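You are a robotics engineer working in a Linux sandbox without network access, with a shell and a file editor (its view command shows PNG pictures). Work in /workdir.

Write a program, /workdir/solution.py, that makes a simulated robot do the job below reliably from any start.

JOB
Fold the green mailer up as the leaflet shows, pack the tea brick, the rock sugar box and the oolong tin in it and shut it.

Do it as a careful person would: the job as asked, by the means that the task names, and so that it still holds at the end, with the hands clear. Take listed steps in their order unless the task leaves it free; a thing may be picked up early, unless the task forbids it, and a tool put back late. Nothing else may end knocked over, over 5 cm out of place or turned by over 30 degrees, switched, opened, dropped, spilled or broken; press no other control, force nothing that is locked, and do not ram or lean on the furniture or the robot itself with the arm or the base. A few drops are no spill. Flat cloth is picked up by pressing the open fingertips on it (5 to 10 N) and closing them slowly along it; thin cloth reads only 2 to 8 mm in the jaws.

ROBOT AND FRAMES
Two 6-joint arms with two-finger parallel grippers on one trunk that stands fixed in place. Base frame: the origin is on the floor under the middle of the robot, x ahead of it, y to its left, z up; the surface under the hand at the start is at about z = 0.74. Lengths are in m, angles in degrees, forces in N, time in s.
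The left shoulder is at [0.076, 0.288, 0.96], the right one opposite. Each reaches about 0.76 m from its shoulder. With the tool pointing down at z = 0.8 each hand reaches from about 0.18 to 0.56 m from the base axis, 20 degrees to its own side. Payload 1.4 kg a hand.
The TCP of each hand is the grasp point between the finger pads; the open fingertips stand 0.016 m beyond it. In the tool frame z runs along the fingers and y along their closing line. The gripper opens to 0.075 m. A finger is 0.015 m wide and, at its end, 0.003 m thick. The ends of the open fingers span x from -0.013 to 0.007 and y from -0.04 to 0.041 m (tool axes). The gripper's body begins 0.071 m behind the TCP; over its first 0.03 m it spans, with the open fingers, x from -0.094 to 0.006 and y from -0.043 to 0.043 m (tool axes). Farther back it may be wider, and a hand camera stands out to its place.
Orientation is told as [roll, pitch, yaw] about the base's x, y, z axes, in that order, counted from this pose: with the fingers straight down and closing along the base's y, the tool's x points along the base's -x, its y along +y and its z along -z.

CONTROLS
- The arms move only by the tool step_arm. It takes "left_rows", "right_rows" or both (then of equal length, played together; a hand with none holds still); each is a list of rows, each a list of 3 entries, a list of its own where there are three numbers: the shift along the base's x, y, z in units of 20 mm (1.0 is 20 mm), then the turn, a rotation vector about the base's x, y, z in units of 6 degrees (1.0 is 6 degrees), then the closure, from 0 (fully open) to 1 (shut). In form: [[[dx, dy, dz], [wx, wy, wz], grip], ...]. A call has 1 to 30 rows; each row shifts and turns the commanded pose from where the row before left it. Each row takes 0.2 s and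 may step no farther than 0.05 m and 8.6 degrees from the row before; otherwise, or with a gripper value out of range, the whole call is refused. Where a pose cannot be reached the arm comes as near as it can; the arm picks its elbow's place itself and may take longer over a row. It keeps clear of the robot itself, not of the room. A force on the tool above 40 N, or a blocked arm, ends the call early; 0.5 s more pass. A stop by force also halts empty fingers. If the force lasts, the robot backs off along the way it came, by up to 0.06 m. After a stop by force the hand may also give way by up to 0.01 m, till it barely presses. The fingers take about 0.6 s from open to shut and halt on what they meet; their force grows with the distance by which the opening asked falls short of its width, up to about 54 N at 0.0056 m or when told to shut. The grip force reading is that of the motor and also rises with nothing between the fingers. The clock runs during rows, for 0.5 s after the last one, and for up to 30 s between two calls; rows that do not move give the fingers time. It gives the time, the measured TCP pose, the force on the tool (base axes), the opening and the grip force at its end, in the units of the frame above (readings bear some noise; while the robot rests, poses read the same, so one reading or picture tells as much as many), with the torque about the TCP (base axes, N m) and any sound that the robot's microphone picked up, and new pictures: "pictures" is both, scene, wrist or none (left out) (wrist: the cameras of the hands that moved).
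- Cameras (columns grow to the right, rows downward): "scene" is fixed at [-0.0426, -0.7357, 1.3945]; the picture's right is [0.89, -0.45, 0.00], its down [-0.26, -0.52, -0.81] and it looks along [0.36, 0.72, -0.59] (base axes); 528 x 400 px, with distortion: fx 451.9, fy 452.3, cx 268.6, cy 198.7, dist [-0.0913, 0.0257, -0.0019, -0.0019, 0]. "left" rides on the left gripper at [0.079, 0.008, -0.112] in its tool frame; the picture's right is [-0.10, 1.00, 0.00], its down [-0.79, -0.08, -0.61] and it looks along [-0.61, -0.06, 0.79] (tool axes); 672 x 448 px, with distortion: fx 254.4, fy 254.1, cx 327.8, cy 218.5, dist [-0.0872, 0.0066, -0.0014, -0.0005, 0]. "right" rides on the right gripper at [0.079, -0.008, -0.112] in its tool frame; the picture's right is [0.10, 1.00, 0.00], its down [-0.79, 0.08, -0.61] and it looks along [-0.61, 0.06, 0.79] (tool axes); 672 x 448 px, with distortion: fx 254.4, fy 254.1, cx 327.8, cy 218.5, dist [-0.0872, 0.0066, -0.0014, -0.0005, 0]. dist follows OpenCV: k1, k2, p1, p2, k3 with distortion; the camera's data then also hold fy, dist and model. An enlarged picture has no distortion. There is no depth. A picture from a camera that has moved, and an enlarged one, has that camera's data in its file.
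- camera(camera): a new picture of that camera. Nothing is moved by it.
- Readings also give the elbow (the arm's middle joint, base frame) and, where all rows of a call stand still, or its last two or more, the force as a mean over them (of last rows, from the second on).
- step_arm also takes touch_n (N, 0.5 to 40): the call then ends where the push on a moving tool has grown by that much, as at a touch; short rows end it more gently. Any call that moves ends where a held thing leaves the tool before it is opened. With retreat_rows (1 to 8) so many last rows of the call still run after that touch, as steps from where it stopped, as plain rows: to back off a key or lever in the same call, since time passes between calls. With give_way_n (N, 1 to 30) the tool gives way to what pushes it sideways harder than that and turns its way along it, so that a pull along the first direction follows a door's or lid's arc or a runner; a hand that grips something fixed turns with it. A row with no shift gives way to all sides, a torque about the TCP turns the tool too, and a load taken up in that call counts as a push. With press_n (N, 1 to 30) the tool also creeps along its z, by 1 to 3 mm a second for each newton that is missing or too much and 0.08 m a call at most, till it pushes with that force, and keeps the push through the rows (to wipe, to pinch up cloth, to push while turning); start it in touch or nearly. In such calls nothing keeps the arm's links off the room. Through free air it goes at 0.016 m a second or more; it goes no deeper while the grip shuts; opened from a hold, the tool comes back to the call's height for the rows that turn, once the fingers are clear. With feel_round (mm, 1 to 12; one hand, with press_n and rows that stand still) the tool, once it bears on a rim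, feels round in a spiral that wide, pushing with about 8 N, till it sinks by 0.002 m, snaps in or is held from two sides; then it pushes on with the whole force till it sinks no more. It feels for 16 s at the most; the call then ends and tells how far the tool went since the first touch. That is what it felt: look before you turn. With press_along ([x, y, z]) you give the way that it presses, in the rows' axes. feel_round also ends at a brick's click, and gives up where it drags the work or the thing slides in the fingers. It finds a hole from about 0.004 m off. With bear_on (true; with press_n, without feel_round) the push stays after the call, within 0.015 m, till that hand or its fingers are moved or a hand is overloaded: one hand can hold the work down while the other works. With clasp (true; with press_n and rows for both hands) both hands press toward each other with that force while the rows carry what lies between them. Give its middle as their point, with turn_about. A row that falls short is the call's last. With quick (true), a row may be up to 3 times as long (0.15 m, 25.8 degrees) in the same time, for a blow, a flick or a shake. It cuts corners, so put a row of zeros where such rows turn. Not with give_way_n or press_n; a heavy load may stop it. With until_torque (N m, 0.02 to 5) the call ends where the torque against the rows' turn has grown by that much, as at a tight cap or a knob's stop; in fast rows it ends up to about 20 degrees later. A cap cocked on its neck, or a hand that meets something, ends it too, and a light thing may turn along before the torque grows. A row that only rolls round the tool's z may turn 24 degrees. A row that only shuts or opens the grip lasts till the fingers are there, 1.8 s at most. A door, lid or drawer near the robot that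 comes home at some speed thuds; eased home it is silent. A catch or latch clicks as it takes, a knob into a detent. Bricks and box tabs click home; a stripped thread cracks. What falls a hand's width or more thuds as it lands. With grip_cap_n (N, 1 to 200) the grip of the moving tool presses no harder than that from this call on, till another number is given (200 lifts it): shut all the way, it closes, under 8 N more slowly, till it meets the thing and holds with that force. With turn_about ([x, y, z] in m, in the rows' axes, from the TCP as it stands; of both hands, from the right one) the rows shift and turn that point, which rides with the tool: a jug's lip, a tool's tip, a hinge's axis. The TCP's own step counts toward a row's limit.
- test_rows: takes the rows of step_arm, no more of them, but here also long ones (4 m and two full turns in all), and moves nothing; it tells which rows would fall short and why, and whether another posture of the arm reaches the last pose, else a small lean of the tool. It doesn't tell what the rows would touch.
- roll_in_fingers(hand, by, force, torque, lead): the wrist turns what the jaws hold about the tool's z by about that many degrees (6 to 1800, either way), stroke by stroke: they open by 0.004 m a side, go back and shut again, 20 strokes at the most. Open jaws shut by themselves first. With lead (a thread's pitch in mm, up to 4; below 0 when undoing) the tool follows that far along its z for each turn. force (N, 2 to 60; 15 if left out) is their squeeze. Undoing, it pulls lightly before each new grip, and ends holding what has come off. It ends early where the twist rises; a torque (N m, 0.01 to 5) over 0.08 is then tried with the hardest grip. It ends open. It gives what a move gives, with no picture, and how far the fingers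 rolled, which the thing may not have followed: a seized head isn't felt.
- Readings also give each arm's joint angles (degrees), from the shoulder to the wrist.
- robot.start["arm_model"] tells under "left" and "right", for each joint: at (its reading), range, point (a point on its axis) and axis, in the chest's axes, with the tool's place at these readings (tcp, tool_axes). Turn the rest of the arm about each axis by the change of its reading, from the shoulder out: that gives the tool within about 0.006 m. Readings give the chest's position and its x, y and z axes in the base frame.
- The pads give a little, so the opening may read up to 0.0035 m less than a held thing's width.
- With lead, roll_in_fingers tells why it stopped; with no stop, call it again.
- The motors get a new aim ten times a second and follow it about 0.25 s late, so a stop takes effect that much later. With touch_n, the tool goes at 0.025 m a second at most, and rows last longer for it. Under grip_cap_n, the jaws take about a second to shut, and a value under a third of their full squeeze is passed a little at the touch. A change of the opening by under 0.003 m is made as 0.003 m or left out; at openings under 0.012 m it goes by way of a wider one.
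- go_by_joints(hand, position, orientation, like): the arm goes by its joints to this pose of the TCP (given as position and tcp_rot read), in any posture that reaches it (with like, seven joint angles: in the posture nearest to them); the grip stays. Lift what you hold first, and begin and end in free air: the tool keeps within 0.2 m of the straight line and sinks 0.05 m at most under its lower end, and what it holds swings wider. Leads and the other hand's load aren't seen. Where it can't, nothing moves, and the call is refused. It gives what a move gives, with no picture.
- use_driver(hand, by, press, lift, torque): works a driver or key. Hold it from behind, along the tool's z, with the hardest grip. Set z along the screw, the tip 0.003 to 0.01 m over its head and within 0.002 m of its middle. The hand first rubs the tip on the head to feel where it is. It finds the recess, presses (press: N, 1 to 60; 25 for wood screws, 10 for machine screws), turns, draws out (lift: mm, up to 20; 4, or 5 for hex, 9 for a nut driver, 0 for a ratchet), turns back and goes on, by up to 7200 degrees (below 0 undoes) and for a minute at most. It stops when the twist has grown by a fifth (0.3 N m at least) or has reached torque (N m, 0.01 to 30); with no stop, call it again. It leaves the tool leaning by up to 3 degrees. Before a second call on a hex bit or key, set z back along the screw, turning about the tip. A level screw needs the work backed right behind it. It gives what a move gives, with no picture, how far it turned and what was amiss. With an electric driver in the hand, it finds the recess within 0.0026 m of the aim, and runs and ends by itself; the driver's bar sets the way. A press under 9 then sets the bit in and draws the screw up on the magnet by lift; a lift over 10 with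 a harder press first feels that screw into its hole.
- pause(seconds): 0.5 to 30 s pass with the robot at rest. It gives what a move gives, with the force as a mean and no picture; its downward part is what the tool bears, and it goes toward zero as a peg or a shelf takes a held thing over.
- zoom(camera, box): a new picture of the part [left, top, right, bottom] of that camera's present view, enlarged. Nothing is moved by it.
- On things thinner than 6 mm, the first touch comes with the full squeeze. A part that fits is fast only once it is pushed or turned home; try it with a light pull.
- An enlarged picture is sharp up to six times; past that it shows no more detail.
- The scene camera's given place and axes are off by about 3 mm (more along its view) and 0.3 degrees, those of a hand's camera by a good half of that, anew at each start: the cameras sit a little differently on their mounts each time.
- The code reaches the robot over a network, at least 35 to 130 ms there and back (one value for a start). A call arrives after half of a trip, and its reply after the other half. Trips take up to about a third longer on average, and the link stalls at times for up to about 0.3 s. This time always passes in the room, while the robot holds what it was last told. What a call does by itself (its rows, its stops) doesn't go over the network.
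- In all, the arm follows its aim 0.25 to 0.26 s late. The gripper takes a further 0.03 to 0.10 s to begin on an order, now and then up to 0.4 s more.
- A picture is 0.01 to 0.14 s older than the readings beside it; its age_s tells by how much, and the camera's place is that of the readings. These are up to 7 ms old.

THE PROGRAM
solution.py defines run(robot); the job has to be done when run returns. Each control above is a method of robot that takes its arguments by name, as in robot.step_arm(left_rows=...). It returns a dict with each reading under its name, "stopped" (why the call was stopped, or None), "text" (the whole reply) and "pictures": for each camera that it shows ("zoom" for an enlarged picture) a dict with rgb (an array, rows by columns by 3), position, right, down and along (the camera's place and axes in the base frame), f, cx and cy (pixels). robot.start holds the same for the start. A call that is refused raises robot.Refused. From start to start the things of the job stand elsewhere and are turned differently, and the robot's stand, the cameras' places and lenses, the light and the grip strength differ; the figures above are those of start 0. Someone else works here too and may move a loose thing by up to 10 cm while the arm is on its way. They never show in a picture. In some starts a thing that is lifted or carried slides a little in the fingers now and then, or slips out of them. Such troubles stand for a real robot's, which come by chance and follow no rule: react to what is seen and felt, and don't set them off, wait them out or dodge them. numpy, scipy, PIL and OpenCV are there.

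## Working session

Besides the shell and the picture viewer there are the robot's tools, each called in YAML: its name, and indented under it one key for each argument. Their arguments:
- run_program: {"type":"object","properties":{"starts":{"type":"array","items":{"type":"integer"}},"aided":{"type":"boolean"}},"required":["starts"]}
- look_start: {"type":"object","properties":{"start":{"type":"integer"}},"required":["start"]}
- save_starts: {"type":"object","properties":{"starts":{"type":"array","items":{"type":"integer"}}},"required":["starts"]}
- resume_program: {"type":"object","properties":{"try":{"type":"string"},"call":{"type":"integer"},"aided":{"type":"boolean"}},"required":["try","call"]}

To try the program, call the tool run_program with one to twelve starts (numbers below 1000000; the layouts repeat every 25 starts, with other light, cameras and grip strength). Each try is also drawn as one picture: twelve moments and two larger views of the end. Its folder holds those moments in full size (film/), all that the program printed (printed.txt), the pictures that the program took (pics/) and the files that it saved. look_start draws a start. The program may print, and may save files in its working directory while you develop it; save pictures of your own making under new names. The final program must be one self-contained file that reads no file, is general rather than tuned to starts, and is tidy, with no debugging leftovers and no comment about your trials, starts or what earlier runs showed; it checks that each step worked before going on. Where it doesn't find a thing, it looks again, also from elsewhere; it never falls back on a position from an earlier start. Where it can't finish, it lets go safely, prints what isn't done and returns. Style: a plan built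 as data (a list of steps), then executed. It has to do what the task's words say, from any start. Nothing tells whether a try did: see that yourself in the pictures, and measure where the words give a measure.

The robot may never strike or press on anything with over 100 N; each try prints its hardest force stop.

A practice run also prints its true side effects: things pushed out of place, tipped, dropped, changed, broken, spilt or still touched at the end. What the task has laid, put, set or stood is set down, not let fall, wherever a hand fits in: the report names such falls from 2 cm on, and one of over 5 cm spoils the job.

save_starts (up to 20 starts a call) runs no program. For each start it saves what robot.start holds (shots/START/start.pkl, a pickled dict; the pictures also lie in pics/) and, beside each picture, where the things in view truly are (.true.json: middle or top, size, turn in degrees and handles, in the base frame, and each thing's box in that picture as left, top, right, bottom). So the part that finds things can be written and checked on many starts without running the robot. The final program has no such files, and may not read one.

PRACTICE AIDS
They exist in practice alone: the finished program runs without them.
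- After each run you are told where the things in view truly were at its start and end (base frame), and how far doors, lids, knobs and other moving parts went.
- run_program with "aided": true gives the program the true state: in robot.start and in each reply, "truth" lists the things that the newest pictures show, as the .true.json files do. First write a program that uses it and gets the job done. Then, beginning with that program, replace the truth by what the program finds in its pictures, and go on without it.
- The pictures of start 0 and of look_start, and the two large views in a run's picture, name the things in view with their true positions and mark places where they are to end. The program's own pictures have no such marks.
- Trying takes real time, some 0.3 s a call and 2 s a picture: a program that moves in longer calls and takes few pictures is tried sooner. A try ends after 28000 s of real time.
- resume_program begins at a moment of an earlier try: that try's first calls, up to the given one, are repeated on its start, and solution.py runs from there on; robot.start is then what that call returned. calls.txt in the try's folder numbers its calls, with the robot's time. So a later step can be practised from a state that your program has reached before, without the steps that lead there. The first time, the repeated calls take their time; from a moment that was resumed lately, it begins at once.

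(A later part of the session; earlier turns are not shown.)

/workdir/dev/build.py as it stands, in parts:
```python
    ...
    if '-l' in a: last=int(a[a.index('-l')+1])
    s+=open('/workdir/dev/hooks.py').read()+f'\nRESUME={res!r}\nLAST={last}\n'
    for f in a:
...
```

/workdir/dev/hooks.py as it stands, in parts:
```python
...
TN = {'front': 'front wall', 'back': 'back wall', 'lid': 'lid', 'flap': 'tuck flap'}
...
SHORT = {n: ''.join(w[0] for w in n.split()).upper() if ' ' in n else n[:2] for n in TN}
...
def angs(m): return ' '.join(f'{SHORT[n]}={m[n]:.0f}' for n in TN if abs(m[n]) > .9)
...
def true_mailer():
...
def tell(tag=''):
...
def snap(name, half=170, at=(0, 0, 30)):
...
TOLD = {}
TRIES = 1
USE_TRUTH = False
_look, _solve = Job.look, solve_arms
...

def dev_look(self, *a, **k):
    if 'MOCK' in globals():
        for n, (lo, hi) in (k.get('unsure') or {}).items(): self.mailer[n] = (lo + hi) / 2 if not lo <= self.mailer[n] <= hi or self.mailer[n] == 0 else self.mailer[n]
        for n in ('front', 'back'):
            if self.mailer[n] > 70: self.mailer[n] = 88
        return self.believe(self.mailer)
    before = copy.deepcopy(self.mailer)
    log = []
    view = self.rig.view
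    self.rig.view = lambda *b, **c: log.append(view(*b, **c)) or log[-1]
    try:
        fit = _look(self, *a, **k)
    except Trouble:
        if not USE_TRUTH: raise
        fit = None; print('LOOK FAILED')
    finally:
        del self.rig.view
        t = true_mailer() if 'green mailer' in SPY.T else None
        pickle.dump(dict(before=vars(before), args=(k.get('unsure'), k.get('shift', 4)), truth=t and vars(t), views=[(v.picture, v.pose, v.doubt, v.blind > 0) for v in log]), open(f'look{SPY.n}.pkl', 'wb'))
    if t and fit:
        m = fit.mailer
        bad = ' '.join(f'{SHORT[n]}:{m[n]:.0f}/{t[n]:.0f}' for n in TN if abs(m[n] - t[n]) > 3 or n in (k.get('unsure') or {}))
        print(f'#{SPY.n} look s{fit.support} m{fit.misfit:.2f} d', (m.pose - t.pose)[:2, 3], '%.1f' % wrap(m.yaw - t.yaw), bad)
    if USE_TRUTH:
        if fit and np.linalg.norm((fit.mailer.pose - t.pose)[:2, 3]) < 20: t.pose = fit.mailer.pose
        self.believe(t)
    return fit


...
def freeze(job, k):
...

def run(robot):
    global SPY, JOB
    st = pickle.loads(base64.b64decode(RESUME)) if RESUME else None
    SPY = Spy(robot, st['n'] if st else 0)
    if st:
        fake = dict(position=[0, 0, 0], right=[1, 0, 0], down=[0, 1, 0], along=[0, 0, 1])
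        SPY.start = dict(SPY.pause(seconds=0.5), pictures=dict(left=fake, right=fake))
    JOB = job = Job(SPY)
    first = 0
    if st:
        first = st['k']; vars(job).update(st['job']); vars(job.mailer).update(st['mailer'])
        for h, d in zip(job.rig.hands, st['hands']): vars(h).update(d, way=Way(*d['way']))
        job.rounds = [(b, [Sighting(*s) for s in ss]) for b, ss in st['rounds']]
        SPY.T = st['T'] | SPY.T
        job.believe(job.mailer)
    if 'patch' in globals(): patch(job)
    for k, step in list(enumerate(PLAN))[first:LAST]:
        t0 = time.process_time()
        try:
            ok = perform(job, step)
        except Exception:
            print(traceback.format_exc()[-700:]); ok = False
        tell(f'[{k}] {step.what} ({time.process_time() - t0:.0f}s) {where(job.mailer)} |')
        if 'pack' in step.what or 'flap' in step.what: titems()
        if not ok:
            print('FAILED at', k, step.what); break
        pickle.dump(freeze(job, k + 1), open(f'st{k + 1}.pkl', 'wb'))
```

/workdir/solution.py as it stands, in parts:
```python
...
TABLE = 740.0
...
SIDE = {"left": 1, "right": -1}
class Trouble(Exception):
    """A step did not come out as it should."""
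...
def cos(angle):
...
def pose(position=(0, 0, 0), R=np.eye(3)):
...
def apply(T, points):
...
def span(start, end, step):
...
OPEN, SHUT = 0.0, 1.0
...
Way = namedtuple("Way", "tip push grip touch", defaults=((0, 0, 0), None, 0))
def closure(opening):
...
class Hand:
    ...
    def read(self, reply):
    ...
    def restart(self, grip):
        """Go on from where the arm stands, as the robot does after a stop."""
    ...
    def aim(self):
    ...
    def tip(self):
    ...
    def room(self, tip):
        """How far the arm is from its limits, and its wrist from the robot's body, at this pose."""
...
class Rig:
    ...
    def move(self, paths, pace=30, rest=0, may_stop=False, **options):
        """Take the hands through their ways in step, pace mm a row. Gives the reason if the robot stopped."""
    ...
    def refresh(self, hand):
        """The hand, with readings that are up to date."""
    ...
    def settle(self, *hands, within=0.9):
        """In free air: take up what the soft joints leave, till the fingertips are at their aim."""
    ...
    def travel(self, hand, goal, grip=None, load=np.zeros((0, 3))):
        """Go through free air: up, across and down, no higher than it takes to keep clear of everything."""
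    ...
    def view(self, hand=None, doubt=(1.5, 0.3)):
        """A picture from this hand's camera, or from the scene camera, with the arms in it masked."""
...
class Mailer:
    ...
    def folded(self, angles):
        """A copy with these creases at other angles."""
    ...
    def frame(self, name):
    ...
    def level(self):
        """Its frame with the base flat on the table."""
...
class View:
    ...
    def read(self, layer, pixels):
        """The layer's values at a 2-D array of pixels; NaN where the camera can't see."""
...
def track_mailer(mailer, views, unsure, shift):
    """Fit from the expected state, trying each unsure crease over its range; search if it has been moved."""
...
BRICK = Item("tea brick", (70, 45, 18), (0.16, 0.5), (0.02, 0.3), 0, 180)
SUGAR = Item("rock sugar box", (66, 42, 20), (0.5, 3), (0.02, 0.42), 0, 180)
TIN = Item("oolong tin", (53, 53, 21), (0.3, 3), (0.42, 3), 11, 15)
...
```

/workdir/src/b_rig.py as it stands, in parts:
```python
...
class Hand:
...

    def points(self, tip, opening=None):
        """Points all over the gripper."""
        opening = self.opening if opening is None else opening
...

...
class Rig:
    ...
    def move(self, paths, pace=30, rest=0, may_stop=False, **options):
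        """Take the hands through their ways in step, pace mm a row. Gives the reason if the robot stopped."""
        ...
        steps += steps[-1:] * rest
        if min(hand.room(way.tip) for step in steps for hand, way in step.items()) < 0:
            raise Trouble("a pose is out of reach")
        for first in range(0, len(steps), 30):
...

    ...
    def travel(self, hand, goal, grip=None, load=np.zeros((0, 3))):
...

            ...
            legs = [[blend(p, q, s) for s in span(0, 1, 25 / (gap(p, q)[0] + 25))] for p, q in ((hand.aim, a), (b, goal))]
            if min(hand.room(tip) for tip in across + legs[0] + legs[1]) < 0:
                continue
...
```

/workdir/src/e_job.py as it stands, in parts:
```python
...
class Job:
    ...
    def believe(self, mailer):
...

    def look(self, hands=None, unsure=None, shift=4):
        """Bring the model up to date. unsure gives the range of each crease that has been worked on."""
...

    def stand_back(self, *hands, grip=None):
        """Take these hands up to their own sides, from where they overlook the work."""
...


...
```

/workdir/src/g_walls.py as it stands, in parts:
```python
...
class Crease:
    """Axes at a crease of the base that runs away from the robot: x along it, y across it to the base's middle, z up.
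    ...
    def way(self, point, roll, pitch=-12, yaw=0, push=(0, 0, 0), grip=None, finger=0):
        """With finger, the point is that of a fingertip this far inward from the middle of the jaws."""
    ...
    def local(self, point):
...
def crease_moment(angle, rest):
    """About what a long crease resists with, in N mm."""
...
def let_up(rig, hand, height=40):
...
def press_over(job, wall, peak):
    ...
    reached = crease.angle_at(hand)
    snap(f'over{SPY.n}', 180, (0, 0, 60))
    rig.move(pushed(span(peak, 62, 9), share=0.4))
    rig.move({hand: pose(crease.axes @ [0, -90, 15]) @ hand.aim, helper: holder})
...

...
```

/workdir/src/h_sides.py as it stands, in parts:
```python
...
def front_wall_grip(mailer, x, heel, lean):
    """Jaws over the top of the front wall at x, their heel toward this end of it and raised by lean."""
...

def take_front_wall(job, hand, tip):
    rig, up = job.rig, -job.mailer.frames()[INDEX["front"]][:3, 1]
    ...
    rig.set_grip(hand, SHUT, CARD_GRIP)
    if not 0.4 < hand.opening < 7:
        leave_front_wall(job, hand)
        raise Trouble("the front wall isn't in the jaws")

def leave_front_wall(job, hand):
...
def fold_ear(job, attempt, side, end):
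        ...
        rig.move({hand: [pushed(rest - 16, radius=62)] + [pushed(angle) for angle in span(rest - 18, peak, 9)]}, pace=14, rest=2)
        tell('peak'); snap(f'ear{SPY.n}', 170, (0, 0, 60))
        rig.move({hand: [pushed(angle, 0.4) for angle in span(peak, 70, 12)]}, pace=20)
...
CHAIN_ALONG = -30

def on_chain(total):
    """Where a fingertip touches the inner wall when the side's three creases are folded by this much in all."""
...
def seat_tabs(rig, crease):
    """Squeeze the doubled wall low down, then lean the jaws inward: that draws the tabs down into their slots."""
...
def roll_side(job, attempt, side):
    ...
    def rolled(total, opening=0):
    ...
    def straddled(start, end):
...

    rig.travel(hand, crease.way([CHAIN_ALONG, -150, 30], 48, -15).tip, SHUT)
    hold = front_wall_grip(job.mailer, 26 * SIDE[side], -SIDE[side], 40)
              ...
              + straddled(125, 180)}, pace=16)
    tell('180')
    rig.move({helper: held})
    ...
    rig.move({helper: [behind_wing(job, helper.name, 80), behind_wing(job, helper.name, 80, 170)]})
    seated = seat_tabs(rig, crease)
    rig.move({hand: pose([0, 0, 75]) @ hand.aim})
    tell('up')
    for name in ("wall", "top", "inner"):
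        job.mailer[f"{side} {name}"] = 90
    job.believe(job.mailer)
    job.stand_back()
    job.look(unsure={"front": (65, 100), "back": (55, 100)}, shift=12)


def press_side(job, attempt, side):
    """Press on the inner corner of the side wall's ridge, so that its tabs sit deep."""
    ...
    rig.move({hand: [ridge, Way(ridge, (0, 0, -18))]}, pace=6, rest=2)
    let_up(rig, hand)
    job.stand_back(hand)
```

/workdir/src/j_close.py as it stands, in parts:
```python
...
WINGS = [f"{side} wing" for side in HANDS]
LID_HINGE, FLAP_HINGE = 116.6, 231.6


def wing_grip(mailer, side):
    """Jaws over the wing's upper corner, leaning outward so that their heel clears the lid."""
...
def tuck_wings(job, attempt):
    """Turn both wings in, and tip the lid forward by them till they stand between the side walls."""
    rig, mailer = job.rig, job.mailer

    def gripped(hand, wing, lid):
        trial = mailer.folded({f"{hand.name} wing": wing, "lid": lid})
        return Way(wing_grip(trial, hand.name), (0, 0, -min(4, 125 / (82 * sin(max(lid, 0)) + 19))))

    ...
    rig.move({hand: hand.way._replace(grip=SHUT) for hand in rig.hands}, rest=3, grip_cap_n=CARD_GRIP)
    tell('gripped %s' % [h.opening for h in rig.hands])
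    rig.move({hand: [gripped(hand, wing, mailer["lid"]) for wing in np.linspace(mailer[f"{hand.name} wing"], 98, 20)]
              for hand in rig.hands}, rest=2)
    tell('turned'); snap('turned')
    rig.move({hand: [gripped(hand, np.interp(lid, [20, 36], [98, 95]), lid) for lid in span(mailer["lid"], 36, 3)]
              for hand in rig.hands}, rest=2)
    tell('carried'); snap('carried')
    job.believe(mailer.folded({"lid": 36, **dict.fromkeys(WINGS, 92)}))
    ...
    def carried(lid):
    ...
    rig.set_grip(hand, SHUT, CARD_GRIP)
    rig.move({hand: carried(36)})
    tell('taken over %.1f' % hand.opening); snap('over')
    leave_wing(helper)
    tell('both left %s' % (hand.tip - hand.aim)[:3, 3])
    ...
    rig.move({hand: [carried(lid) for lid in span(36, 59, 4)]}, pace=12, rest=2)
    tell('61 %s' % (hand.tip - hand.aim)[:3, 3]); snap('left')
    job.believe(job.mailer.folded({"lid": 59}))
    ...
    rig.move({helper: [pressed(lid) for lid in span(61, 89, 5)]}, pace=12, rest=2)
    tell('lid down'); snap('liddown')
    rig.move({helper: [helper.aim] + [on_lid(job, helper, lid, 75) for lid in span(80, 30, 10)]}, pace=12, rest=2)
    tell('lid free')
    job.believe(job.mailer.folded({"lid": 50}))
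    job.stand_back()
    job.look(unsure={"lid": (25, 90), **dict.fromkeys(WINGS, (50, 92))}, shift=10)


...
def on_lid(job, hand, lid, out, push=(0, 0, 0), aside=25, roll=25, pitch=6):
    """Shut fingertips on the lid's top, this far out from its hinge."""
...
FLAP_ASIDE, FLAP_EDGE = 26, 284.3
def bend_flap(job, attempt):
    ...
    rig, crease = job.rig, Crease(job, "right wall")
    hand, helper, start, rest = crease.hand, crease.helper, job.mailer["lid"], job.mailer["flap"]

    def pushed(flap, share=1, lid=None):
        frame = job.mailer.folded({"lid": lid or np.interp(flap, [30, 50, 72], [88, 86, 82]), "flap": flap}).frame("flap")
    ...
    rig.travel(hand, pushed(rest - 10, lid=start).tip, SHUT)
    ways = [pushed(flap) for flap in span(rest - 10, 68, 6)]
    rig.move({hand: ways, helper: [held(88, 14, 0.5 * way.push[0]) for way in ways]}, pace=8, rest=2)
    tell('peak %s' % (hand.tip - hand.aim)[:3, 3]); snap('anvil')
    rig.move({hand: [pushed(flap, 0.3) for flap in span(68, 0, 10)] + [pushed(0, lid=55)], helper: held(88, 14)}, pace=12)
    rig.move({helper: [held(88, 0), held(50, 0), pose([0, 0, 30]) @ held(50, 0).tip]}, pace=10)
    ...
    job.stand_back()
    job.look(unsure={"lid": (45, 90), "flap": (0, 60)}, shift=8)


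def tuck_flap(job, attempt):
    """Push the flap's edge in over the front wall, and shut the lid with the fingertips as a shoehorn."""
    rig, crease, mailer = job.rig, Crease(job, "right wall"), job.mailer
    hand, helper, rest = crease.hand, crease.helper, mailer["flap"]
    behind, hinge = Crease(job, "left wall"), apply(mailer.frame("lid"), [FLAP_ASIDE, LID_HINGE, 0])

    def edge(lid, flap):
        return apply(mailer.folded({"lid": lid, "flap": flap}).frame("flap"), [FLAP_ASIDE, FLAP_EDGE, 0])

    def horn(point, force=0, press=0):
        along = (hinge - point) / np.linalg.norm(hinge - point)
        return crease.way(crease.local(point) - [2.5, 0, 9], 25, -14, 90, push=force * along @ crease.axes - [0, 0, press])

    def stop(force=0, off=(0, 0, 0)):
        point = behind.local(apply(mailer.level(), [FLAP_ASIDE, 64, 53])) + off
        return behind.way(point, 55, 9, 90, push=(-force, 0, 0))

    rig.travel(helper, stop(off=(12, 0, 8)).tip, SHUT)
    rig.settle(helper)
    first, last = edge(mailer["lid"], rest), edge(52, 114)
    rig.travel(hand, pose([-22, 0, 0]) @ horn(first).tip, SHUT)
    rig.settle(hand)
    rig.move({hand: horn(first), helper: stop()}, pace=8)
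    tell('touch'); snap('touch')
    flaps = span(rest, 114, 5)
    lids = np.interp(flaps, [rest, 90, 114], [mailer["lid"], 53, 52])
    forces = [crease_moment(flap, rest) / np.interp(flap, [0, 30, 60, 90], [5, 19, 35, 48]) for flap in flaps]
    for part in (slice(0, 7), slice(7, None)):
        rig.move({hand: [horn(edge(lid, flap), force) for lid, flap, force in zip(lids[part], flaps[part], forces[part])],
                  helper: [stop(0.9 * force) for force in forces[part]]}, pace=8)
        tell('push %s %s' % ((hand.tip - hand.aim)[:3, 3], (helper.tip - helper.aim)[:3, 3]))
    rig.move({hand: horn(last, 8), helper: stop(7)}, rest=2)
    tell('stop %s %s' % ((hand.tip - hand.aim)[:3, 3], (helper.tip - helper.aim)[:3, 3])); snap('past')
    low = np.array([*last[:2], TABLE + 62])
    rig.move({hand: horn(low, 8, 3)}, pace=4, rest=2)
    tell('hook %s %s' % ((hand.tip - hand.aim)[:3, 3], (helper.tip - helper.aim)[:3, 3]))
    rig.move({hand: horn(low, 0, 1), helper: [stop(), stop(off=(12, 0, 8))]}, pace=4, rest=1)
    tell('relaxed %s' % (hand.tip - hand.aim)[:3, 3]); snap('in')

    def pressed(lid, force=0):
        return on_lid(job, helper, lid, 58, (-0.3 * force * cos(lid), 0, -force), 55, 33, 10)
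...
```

View /workdir/view/a.png

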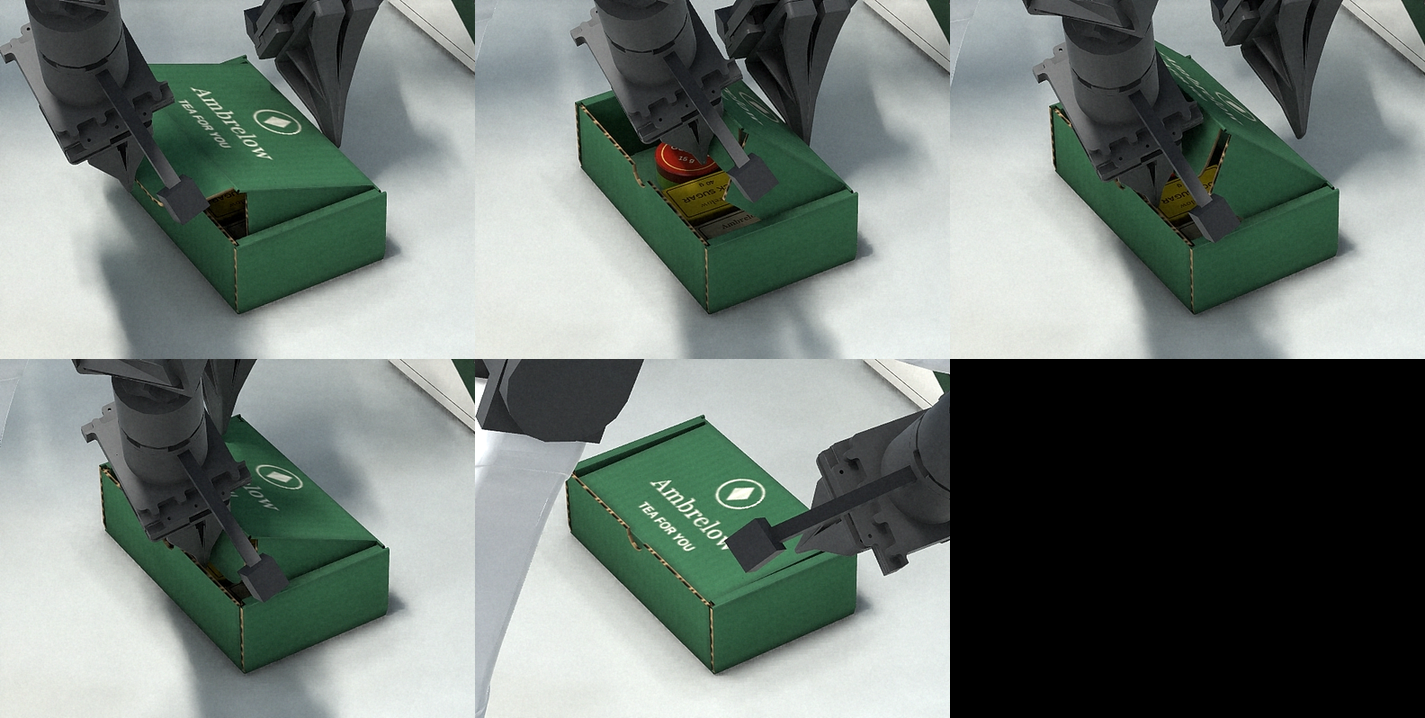

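```bash
cd /workdir
cp -r src /tmp/src_055 && python3 - <<'E'
s=open('src/j_close.py').read()
a=s.index('def tuck_flap')
s=s[:a]+'''def tuck_flap(job, attempt):
    """Push the flap's edge in over the front wall, and shut the lid with the fingertips as a shoehorn."""
    rig, crease, behind, mailer = job.rig, Crease(job, "right wall"), Crease(job, "left wall"), job.mailer
    hand, helper, rest = crease.hand, crease.helper, mailer["flap"]
    hinge = apply(mailer.frame("lid"), [FLAP_ASIDE, LID_HINGE, 0])
    if mailer["lid"] > SHUT_LID:
        return

    def edge(lid, flap):
        return apply(mailer.folded({"lid": lid, "flap": flap}).frame("flap"), [FLAP_ASIDE, FLAP_EDGE, 0])

    def horn(point, force=0, press=0):
        """The push points at the lid's hinge, so it folds the flap and leaves the lid."""
        along = (hinge - point) / np.linalg.norm(hinge - point)
        return crease.way(crease.local(point) - [2.5, 0, 9], 25, -14, 90, push=force * along @ crease.axes - [0, 0, press])

    def backstop(force=0, off=(0, 0, 0)):
        return behind.way(behind.local(apply(mailer.level(), [FLAP_ASIDE, 64, 53])) + off, 55, 9, 90, push=(-force, 0, 0))

    def pressed(lid, force=0):
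        return on_lid(job, helper, lid, 58, (-0.3 * force * cos(lid), 0, -force), 55, 33, 10)

    def short():
        return crease.local(hand.aim[:3, 3]) - crease.local(hand.tip[:3, 3])

    flaps = span(rest, 116, 5)
    edges = [edge(np.interp(flap, [rest, 90, 116], [mailer["lid"], 53, 52]), flap) for flap in flaps]
    forces = [crease_moment(flap, rest) / np.interp(flap, [0, 30, 60, 90, 116], [5, 19, 38, 62, 80]) for flap in flaps]
    rig.travel(helper, backstop(off=(12, 0, 8)).tip, SHUT)
    rig.travel(hand, pose([-22, 0, 0]) @ horn(edges[0]).tip, SHUT)
    rig.settle(hand, helper)
    rig.move({hand: horn(edges[0]), helper: backstop()}, pace=8)
    rig.move({hand: list(map(horn, edges, forces)), helper: [backstop(0.8 * force) for force in forces]}, pace=8, rest=2)
    force = forces[-1]
    for _ in range(4):
        tell('push %.1f %s' % (force, short()))
        if short()[0] < 2:
            break
        force += min(0.3 * short()[0] + 0.5, 3)
        rig.move({hand: horn(edges[-1], force), helper: backstop(0.8 * force)}, rest=2)
    inside = np.array([*edges[-1][:2], TABLE + 62])
    rig.move({hand: horn(inside, force, 3)}, pace=4, rest=2)
    tell('hook %s' % short())
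    rig.move({hand: horn(inside, 0, 1), helper: [backstop(), backstop(off=(12, 0, 8))]}, pace=4, rest=1)
    tell('relaxed %s' % short())
    job.believe(mailer.folded({"lid": 55, "flap": 110}))
    if short()[0] > 16 or short()[2] < -6:
        raise Trouble("the fingertips aren't inside the front wall")
    rig.travel(helper, pressed(35).tip)
    rig.move({helper: [pressed(54), pressed(62, 8), pressed(72, 10)]}, pace=6, rest=2)
    tell('pressed %s %s' % (short(), (helper.tip - helper.aim)[:3, 3]))
    rig.move({hand: [hand.aim, hand.aim @ pose([0, 0, -14]), pose([-50, 0, 30]) @ hand.aim]}, pace=6)
    tell('out')
    rig.move({helper: pressed(90, 16)}, pace=6, rest=2)
    tell('shut %s' % (helper.tip - helper.aim)[:3, 3])
    let_up(rig, helper)
    job.believe(mailer.folded({"lid": 90, "flap": 90}))
    job.stand_back()
    job.look(LID_FREE, shift=10)
    if job.mailer["lid"] < SHUT_LID:
        raise Trouble("the lid doesn't stay shut")


def press_lid(job, attempt):
    """Press the lid home along its front edge."""
    rig = job.rig
    for hand in rig.hands:
        spot = on_lid(job, hand, 90, 100, aside=45, roll=15, pitch=-5)
        rig.travel(hand, pose([0, 0, 28]) @ spot.tip, SHUT)
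        rig.move({hand: [spot, Way(spot.tip, (0, 0, -10))]}, pace=6, rest=2)
        tell('home %s' % (hand.tip - hand.aim)[:3, 3])
        let_up(rig, hand)
        job.stand_back(hand)
    job.look(LID_FREE, shift=6)
    if job.mailer["lid"] < SHUT_LID:
        raise Trouble("the lid doesn't stay shut")


'''
s=s.replace('''LID_HINGE, FLAP_HINGE = 116.6, 231.6
''','''LID_HINGE, FLAP_HINGE = 116.6, 231.6
SHUT_LID = 81
LID_FREE = {"lid": (40, 92), "flap": (0, 100)}
''')
s=s.replace('''    tell('gripped %s' % [h.opening for h in rig.hands])
''','''    if not all(has_card(hand) for hand in rig.hands):
        raise Trouble("a wing isn't in the jaws")
''')
s=s.replace('''    rig.move({hand: carried(36)})
    tell('taken over %.1f' % hand.opening); snap('over')
''','''    if not has_card(hand):
        raise Trouble("the flap isn't in the jaws")
    rig.move({hand: carried(36)})
''')
s=s.replace("; snap('turned')","").replace("; snap('carried')","").replace("; snap('left')","").replace("; snap('liddown')","").replace("; snap('anvil')","")
s=s.replace('''    rig, mailer = job.rig, job.mailer

    def gripped''','''    rig, mailer = job.rig, job.mailer
    if mailer["lid"] > 50:
        return job.believe(mailer.folded(dict.fromkeys(WINGS, 88)))

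    def gripped''')
s=s.replace('''    job.believe(job.mailer.folded({"lid": 50}))
    job.stand_back()
    job.look(unsure={"lid": (25, 90), **dict.fromkeys(WINGS, (50, 92))}, shift=10)
''','''    job.believe(job.mailer.folded({"lid": 60, **dict.fromkeys(WINGS, 88)}))
    job.stand_back()
    job.look({"lid": (10, 90)}, shift=10)
    if job.mailer["lid"] < 50:
        raise Trouble("the wings aren't between the side walls")
''')
s=s.replace('''    job.look(unsure={"lid": (45, 90), "flap": (0, 60)}, shift=8)
''','''    job.look({"lid": (45, 90), "flap": (0, 60)}, shift=8)
    if job.mailer["flap"] < 12:
        raise Trouble("the flap stays straight")
''')
s=s.replace('''    hand, helper, start, rest = crease.hand, crease.helper, job.mailer["lid"], job.mailer["flap"]
''','''    hand, helper, start, rest = crease.hand, crease.helper, job.mailer["lid"], job.mailer["flap"]
    peak = 68 + 8 * attempt
''')
s=s.replace("span(rest - 10, 68, 6)","span(rest - 10, peak, 6)").replace("span(68, 0, 10)","span(peak, 0, 10)")
open('src/j_close.py','w').write(s)

s=open('src/h_sides.py').read()
s=s.replace('''def take_front_wall''','''def has_card(hand):
    return 0.4 < hand.opening < 7


def take_front_wall''',1)
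s=s.replace('''    if not 0.4 < hand.opening < 7:
        leave_front_wall(job, hand)
''','''    if not has_card(hand):
''')
s=s.replace('''tell('peak'); snap(f'ear{SPY.n}', 170, (0, 0, 60))''','''tell('peak')''')
a=s.index('    rig.travel(hand, crease.way([CHAIN_ALONG, -150, 30]');b=s.index('''    tell('180')''')
s=s[:a]+'''    if is_rolled(job.mailer, side):
        return
    first = 12 if job.mailer[f"{side} wall"] < 22 else 45
    rig.travel(hand, crease.way([CHAIN_ALONG, -150, 30 if first == 12 else 50], 48, -15).tip, SHUT)
    hold = front_wall_grip(job.mailer, 26 * SIDE[side], -SIDE[side], 40)
    take_front_wall(job, helper, hold)
    job.mailer["front"] = 89
    held = front_wall_grip(job.mailer, 26 * SIDE[side], -SIDE[side], 40)
    under = rolled(first).tip
    if first == 12:
        rig.move({helper: Way(pose([0, 0, 42]) @ hold, (0, 0, 0.5))}, pace=15)
    rig.move({hand: [pose(crease.axes @ [0, -25, 2]) @ under, under]}, pace=12, rest=1)
    tell('under')
    rig.move({helper: [hold, Way(held, (0, 0, -12))]}, pace=10, rest=1)
    rig.move({hand: [rolled(total) for total in span(first, 125, 7)] + [rolled(125, opening) for opening in span(0, 54, 9)]
              + straddled(125, 180)}, pace=16)
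'''+s[b:]
a=s.index('    seated = seat_tabs');b=s.index('def press_side')
s=s[:a]+'''    seated = seat_tabs(rig, crease)
    rig.move({hand: pose([0, 0, 75]) @ hand.aim})
    tell('up')
    job.believe(job.mailer.folded(dict.fromkeys(chain(side), 90)))
    job.stand_back()
    if not seated:
        raise Trouble("the tabs didn't click home")
    job.look({"front": (65, 100), "back": (55, 100)}, shift=12)


'''+s[b:]
s=s.replace('''def on_chain(total):''','''def chain(side):
    return [f"{side} {name}" for name in ("wall", "top", "inner")]


def is_rolled(mailer, side):
    return mailer[f"{side} wall"] > 80 and sum(mailer[name] for name in chain(side)) > 245


def on_chain(total):''',1)
s=s.replace('''    let_up(rig, hand)
    job.stand_back(hand)
''','''    tell('ridge %s' % (hand.tip - hand.aim)[:3, 3])
    let_up(rig, hand)
    job.stand_back(hand)
''')
s=s.replace("job.look(unsure=","job.look(")
open('src/h_sides.py','w').write(s)
s=open('src/g_walls.py').read()
s=s.replace("job.look(unsure=","job.look(").replace("    snap(f'over{SPY.n}', 180, (0, 0, 60))\n","")
open('src/g_walls.py','w').write(s)

s=open('src/e_job.py').read()
a=s.index('    def look(');b=s.index('    def stand_back')
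s=s[:a]+'''    def look(self, unsure=None, shift=4, states=({},)):
        """Bring the model up to date.

        unsure gives the range of each crease that has been worked on, states the ways in which it may have been left.
        """
        views = [self.rig.view(hand) for hand in self.rig.hands] + [self.rig.view()]
        fit = max((track_mailer(self.mailer.folded(state), views, unsure or {}, shift) for state in states), key=merit)
        if fit.support < 40 or fit.misfit > 0.5:
            raise Trouble("the mailer isn't seen as expected")
        self.believe(fit.mailer)
        return fit

    def let_go(self):
        """Stop pushing, open jaws that hold something, and draw the hands back."""
        rig = self.rig
        rig.refresh(rig.left)
        for hand in rig.hands:
            hand.restart(hand.way.grip)
        rig.move({hand: hand.way._replace(grip=closure(hand.opening + 16) if hand.opening > 0.4 else hand.way.grip)
                  for hand in rig.hands}, rest=3, may_stop=True)
        for hand in rig.hands:
            ways = [pose([0, 0, up]) @ hand.aim @ pose([0, 0, -back]) for back, up in ((55, 15), (0, 55), (25, 0))]
            if hand.aim[2, 3] < TABLE + 200:
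                rig.move({hand: next((way for way in ways if hand.room(way) > 1), hand.aim)}, pace=15, may_stop=True)

'''+s[b:]
open('src/e_job.py','w').write(s)

s=open('dev/hooks.py').read()
s=s.replace('''def dev_look(self, *a, **k):
''','''def dev_look(self, unsure=None, **k):
    a = (); k['unsure'] = unsure
''')
s=s.replace("TRIES = 1\n","")
s=s.replace('''bad = ' '.join(f'{SHORT[n]}:{m[n]:.0f}/{t[n]:.0f}' for n in TN if abs(m[n] - t[n]) > 3 or n in (k.get('unsure') or {}))''','''bad = ' '.join(f'{SHORT[n]}:{m[n]:.0f}/{t[n]:.0f}' for n in TN if abs(m[n] - t[n]) > (3 if n in (k.get('unsure') or {}) else 7))''')
open('dev/hooks.py','w').write(s)
E
cat > src/z_plan.py <<'E'
# ---------------------------------------------------------------- the plan

# unsure and states tell Job.look what a step that went wrong may have left behind
Step = namedtuple("Step", "what action settings unsure states", defaults=({}, {}, ({},)))
TRIES = 3

# roll, pitch and yaw of the tool, the camera's distance, and how far beyond the blank's middle it looks
FIRST_LOOKS = [(5, -15, 0, 380, 0), (10, 12, 0, 260, -60), (48, 0, 0, 340, -20), (-12, -20, -35, 290, 50),
               (25, 0, 65, 290, 0), (30, -10, -70, 280, 0)]
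SECOND_LOOKS = [(50, -12, 0, 220, -40), (55, 0, 0, 300, 40), (20, -12, 0, 200, 20), (-25, -15, 0, 240, -60),
                (0, -32, 0, 260, 80), (0, 5, 0, 210, -60), (15, -15, 80, 240, 0), (15, -5, -80, 240, 0)]
WALLS = {"front": (0, 100), "back": (0, 100)}

PLAN = [
    Step("find the flat mailer", find_blank, unsure=None),
    Step("gauge the arms", gauge_arms, dict(postures=FIRST_LOOKS), None),
    Step("set aside what is in the way", make_room),
    Step("lay the blank straight", lay_blank),
    Step("gauge the arms at the work spot", gauge_arms, dict(postures=SECOND_LOOKS), None),
    Step("start the front crease", pinch_front, {}, {"front": (0, 45)}),
    Step("start the back crease", tilt_base, {}, WALLS),
    Step("stand the back wall up", stand_wall, dict(wall="back", peak=147, least=72), WALLS),
    Step("stand the front wall up", stand_wall, dict(wall="front", peak=155, least=83), WALLS),
    Step("turn the front to the robot", face_robot, {}, WALLS),
    *[Step(f"fold the {side} {end} ear in", fold_ear, dict(side=side, end=end), {f"{side} {end} ear": (-40, 105), end: (55, 100)})
      for side in HANDS for end in ("back", "front")],
    *[Step(f"roll the {side} side wall over", roll_side, dict(side=side),
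           {**dict.fromkeys(chain(side), (0, 100)), "front": (60, 100), "back": (55, 100)},
           [dict(zip(chain(side), angles)) for angles in ((0, 0, 0), (45, 20, 20), (45, 45, 45), (90, 90, 90))])
      for side in HANDS[::-1]],
    *[Step(f"press the {side} side wall home", press_side, dict(side=side)) for side in HANDS],
    Step("set the box straight", face_robot),
    Step("pack the tea brick", pack, dict(item=BRICK, along=49, slide=0)),
    Step("pack the rock sugar box", pack, dict(item=SUGAR, along=-8, slide=7)),
    Step("pack the oolong tin", pack, dict(item=TIN, along=-55, slide=9)),
    Step("tuck the lid's wings in", tuck_wings, {}, {"lid": (-15, 90), **dict.fromkeys(WINGS, (-10, 92))},
         [{"lid": lid, **dict.fromkeys(WINGS, wing)} for lid, wing in ((0, 0), (15, 50), (65, 88))]),
    Step("bend the flap", bend_flap, {}, LID_FREE),
    Step("tuck the flap in", tuck_flap, {}, LID_FREE, [{"lid": 65, "flap": 25}, {"lid": 62, "flap": 65}, {"lid": 90, "flap": 90}]),
    Step("press the lid home", press_lid, {}, LID_FREE),
]


def perform(job, step):
    """Carry a step out. After trouble: let go, see how things stand, and try again."""
    for attempt in range(TRIES):
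        try:
            if attempt and step.unsure is not None:
                job.stand_back()
                job.look(step.unsure, shift=20, states=step.states)
            step.action(job, attempt, **step.settings)
            return True
        except Trouble as trouble:
            print(f"{step.what}: {trouble}")
            job.let_go()
    return False


def run(robot):
    job = Job(robot)
    for k, step in enumerate(PLAN):
        if not perform(job, step):
            print("Not done:", "; ".join(later.what for later in PLAN[k:]))
            return
E
python3 - <<'E'
s=open('/workdir/dev/hooks.py').read()
s=s.replace('''def run(robot):
    global SPY, JOB''','''import sys, builtins
QUIET = True
_out = []


def print(*a, **k):
    line = ' '.join(map(str, a))
    _out.append(line)
    open('log.txt', 'a').write(line + '\\n')
    if not QUIET or not line.lstrip().startswith(('#', 'arms', 'items')): builtins.print(line[:200])


def run(robot):
    global SPY, JOB''')
s=s.replace('''        pickle.dump(freeze(job, k + 1), open(f'st{k + 1}.pkl', 'wb'))
''','''        pickle.dump(freeze(job, k + 1), open(f'st{k + 1}.pkl', 'wb'))
    if 'green mailer' in SPY.T: print('END', angs(true_mailer()))
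''')
open('/workdir/dev/hooks.py','w').write(s)
E
python3 dev/build.py && python3 - <<'E'
import runpy
P=runpy.run_path('/workdir/solution.py')['PLAN']
print([(k,s.what) for k,s in enumerate(P)])
E
```

```text
[(0, 'find the flat mailer'), (1, 'gauge the arms'), (2, 'set aside what is in the way'), (3, 'lay the blank straight'), (4, 'gauge the arms at the work spot'), (5, 'start the front crease'), (6, 'start the back crease'), (7, 'stand the back wall up'), (8, 'stand the front wall up'), (9, 'turn the front to the robot'), (10, 'fold the left back ear in'), (11, 'fold the left front ear in'), (12, 'fold the right back ear in'), (13, 'fold the right front ear in'), (14, 'roll the right side wall over'), (15, 'roll the left side wall over'), (16, 'press the left side wall home'), (17, 'press the right side wall home'), (18, 'set the box straight'), (19, 'pack the tea brick'), (20, 'pack the rock sugar box'), (21, 'pack the oolong tin'), (22, "tuck the lid's wings in"), (23, 'bend the flap'), (24, 'tuck the flap in'), (25, 'press the lid home')]
```

```bash
cd /workdir && python3 - <<'E'
s=open('src/b_rig.py').read()
s=s.replace('''        if min(hand.room(way.tip) for step in steps for hand, way in step.items()) < 0:
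            raise''','''        if not all(hand.reaches(step[hand].tip for step in steps) for hand in paths):
            raise''')
s=s.replace('''    def points(self, tip, opening=None):''','''    def reaches(self, tips):
        """Whether none of these poses is out of reach, or farther out than the present one."""
        return min(map(self.room, tips)) >= min(0, self.room(self.aim) - 1)

    def points(self, tip, opening=None):''')
s=s.replace('''            if min(hand.room(tip) for tip in across + legs[0] + legs[1]) < 0:''','''            if not hand.reaches(across + legs[0] + legs[1]):''')
open('src/b_rig.py','w').write(s)
E
python3 dev/build.py && timeout 500 python3 dev/mock.py 3 2>&1 | tail -8
```

```text
set aside what is in the way: the tea brick isn't to be seen
set aside what is in the way: the tea brick isn't to be seen
set aside what is in the way: the tea brick isn't to be seen
FAILED at 2 set aside what is in the way
rows 1478 pics 51
```

run_program:
  starts: [1,0]
  aided: true

```text
start 1: the program ran to its end; ended at 1530 s after 644 calls; force stops 0; side effects: none; picture: runs/056_start1/film.png
truly, at the start (base frame, m): green mailer middle [0.44, -0.079, 0.741], turned 1.0 degrees; tea brick middle [0.369, -0.382, 0.749], turned -7.0 degrees; green mailer inside top [0.44, -0.075, 0.743], turned 1.0 degrees; rock sugar box middle [0.478, -0.285, 0.75], turned -161.0 degrees; oolong tin middle [0.355, 0.316, 0.75], turned 75.0 degrees; green mailer left front ear middle [0.32, -0.167, 0.741], turned to -0.0 degrees (shut 90.0, open 0.0); green mailer left back ear middle [0.318, 0.006, 0.741], turned to 0.0 degrees (shut 90.0, open 0.0); green mailer left lid wing middle [0.33, 0.096, 0.741], turned to 0.0 degrees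 (shut 90.0, open 0.0); green mailer front wall middle [0.441, -0.167, 0.741], turned to 0.0 degrees (shut 90.0, open 0.0); green mailer left outer wall middle [0.313, -0.08, 0.741], turned to -0.0 degrees (shut 90.0, open 0.0); green mailer left wall top middle [0.28, -0.081, 0.741], turned to 0.0 degrees (shut 90.0, open 0.0); green mailer left inner wall middle [0.249, -0.081, 0.741], turned to 0.0 degrees (shut 90.0, open 0.0); green mailer back wall middle [0.439, 0.009, 0.741], turned to -0.0 degrees (shut 90.0, open 0.0); green mailer lid middle [0.438, 0.096, 0.741], turned to -0.0 degrees (shut 90.0, open 0.0); green mailer tuck flap middle [0.437, 0.178, 0.741], turned to -0.0 degrees (shut 90.0, open 0.0); green mailer right front ear middle [0.562, -0.164, 0.741], turned to -0.0 degrees (shut 90.0, open 0.0)
truly, at the end (base frame, m): green mailer left wall top middle [0.433, 0.102, 0.799], turned to 93.9 degrees (shut 90.0, open 0.0); green mailer right wall top middle [0.445, -0.088, 0.799], turned to 90.6 degrees (shut 90.0, open 0.0); green mailer left outer wall middle [0.433, 0.106, 0.771], turned to 89.5 degrees (shut 90.0, open 0.0); green mailer right outer wall middle [0.445, -0.091, 0.771], turned to 89.5 degrees (shut 90.0, open 0.0); green mailer left lid wing middle [0.434, 0.095, 0.776], turned to 88.9 degrees (shut 90.0, open 0.0); green mailer left inner wall middle [0.433, 0.099, 0.771], turned to 85.4 degrees (shut 90.0, open 0.0); green mailer right lid wing middle [0.444, -0.08, 0.776], turned to 88.9 degrees (shut 90.0, open 0.0); green mailer right inner wall middle [0.445, -0.084, 0.771], turned to 88.7 degrees (shut 90.0, open 0.0); green mailer lid middle [0.439, 0.007, 0.797], turned to 91.1 degrees (shut 90.0, open 0.0); green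 mailer front wall middle [0.38, 0.004, 0.77], turned to 89.2 degrees (shut 90.0, open 0.0)
truly, parts that move: green mailer left front ear turns from 90 (shut) to 0 (open) degrees: -0 at the start, -77.2 to 154.8 on the way, 89.5 at the end; green mailer left back ear turns from 90 (shut) to 0 (open) degrees: 0 at the start, -22.2 to 145.4 on the way, 89.5 at the end; green mailer left lid wing turns from 90 (shut) to 0 (open) degrees: 0 at the start, 0 to 98.1 on the way, 88.9 at the end; green mailer front wall turns from 90 (shut) to 0 (open) degrees: 0 at the start, 0 to 160.7 on the way, 89.2 at the end; green mailer left outer wall turns from 90 (shut) to 0 (open) degrees: -0 at the start, -0 to 90.5 on the way, 89.5 at the end; green mailer left wall top turns from 90 (shut) to 0 (open) degrees: 0 at the start, 0 to 98.6 on the way, 93.9 at the end; green mailer left inner wall turns from 90 (shut) to 0 (open) degrees: 0 at the start, 0 to 106.8 on the way, 85.4 at the end; green mailer back wall turns from 90 (shut) to 0 (open) degrees: -0 at the start, -0.1 to 144.5 on the way, 91.3 at the end
roll the right side wall over: the tabs didn't click home
END fr=89 ba=91 li=91 fl=88 LFE=90 LBE=90 LW=90 LT=94 LI=85 LG=89 RFE=90 RBE=90 RW=90 RT=91 RI=89 RG=89

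start 0: the program ran to its end; ended at 369 s after 152 calls; force stops 0; side effects: none; picture: runs/056_start0/film.png
truly, at the start (base frame, m): green mailer middle [0.4, -0.02, 0.741], turned -37.0 degrees; tea brick middle [0.267, -0.202, 0.749], turned -67.0 degrees; green mailer inside top [0.402, -0.017, 0.743], turned -37.0 degrees; rock sugar box middle [0.354, -0.346, 0.75], turned 63.0 degrees; oolong tin middle [0.271, 0.373, 0.75], turned -1.0 degrees; green mailer left back ear middle [0.354, 0.122, 0.741], turned to 0.0 degrees (shut 90.0, open 0.0); green mailer left outer wall middle [0.297, 0.056, 0.741], turned to -0.0 degrees (shut 90.0, open 0.0); green mailer left wall top middle [0.271, 0.075, 0.741], turned to 0.0 degrees (shut 90.0, open 0.0); green mailer left inner wall middle [0.246, 0.094, 0.741], turned to 0.0 degrees (shut 90.0, open 0.0); green mailer back wall middle [0.452, 0.051, 0.741], turned to -0.0 degrees (shut 90.0, open 0.0); green mailer left front ear middle [0.251, -0.018, 0.741], turned to -0.0 degrees (shut 90.0, open 0.0); green mailer left lid wing middle [0.417, 0.185, 0.741], turned to 0.0 degrees (shut 90.0, open 0.0); green mailer front wall middle [0.347, -0.091, 0.741], turned to 0.0 degrees (shut 90.0, open 0.0); green mailer lid middle [0.504, 0.12, 0.741], turned to -0.0 degrees (shut 90.0, open 0.0); green mailer right back ear middle [0.548, -0.023, 0.741], turned to 0.0 degrees (shut 90.0, open 0.0); green mailer tuck flap middle [0.553, 0.186, 0.741], turned to -0.0 degrees (shut 90.0, open 0.0)
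truly, at the end (base frame, m): green mailer middle [0.4, -0.02, 0.741], turned -37.0 degrees; tea brick middle [0.267, -0.202, 0.749], turned -67.0 degrees; green mailer inside top [0.402, -0.017, 0.743], turned -37.0 degrees; rock sugar box middle [0.354, -0.346, 0.75], turned 63.0 degrees; oolong tin middle [0.271, 0.373, 0.75], turned -1.0 degrees; green mailer left lid wing middle [0.417, 0.185, 0.741], turned to 0.0 degrees (shut 90.0, open 0.0); green mailer left back ear middle [0.354, 0.122, 0.741], turned to 0.0 degrees (shut 90.0, open 0.0); green mailer left front ear middle [0.251, -0.018, 0.741], turned to -0.0 degrees (shut 90.0, open 0.0); green mailer left outer wall middle [0.297, 0.056, 0.741], turned to -0.0 degrees (shut 90.0, open 0.0); green mailer front wall middle [0.347, -0.091, 0.741], turned to 0.0 degrees (shut 90.0, open 0.0); green mailer left wall top middle [0.271, 0.075, 0.741], turned to 0.0 degrees (shut 90.0, open 0.0); green mailer left inner wall middle [0.246, 0.094, 0.741], turned to 0.0 degrees (shut 90.0, open 0.0); green mailer lid middle [0.504, 0.12, 0.741], turned to -0.0 degrees (shut 90.0, open 0.0); green mailer back wall middle [0.452, 0.051, 0.741], turned to -0.0 degrees (shut 90.0, open 0.0); green mailer tuck flap middle [0.553, 0.186, 0.741], turned to -0.0 degrees (shut 90.0, open 0.0); green mailer right front ear middle [0.445, -0.162, 0.741], turned to -0.0 degrees (shut 90.0, open 0.0)
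truly, parts that move: green mailer left back ear turns from 90 (shut) to 0 (open) degrees: 0 at the start, 0 to 0 on the way, 0 at the end; green mailer left outer wall turns from 90 (shut) to 0 (open) degrees: -0 at the start, -0 to -0 on the way, -0 at the end; green mailer left wall top turns from 90 (shut) to 0 (open) degrees: 0 at the start, 0 to 0 on the way, 0 at the end; green mailer left inner wall turns from 90 (shut) to 0 (open) degrees: 0 at the start, 0 to 0 on the way, 0 at the end; green mailer back wall turns from 90 (shut) to 0 (open) degrees: -0 at the start, -0 to -0 on the way, -0 at the end; green mailer left front ear turns from 90 (shut) to 0 (open) degrees: -0 at the start, -0 to -0 on the way, -0 at the end; green mailer left lid wing turns from 90 (shut) to 0 (open) degrees: 0 at the start, 0 to 0 on the way, 0 at the end; green mailer front wall turns from 90 (shut) to 0 (open) degrees: 0 at the start, 0 to 0 on the way, 0 at the end
set aside what is in the way: the oolong tin isn't to be seen
set aside what is in the way: the oolong tin isn't to be seen
set aside what is in the way: the oolong tin isn't to be seen
FAILED at 2 set aside what is in the way
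END
```

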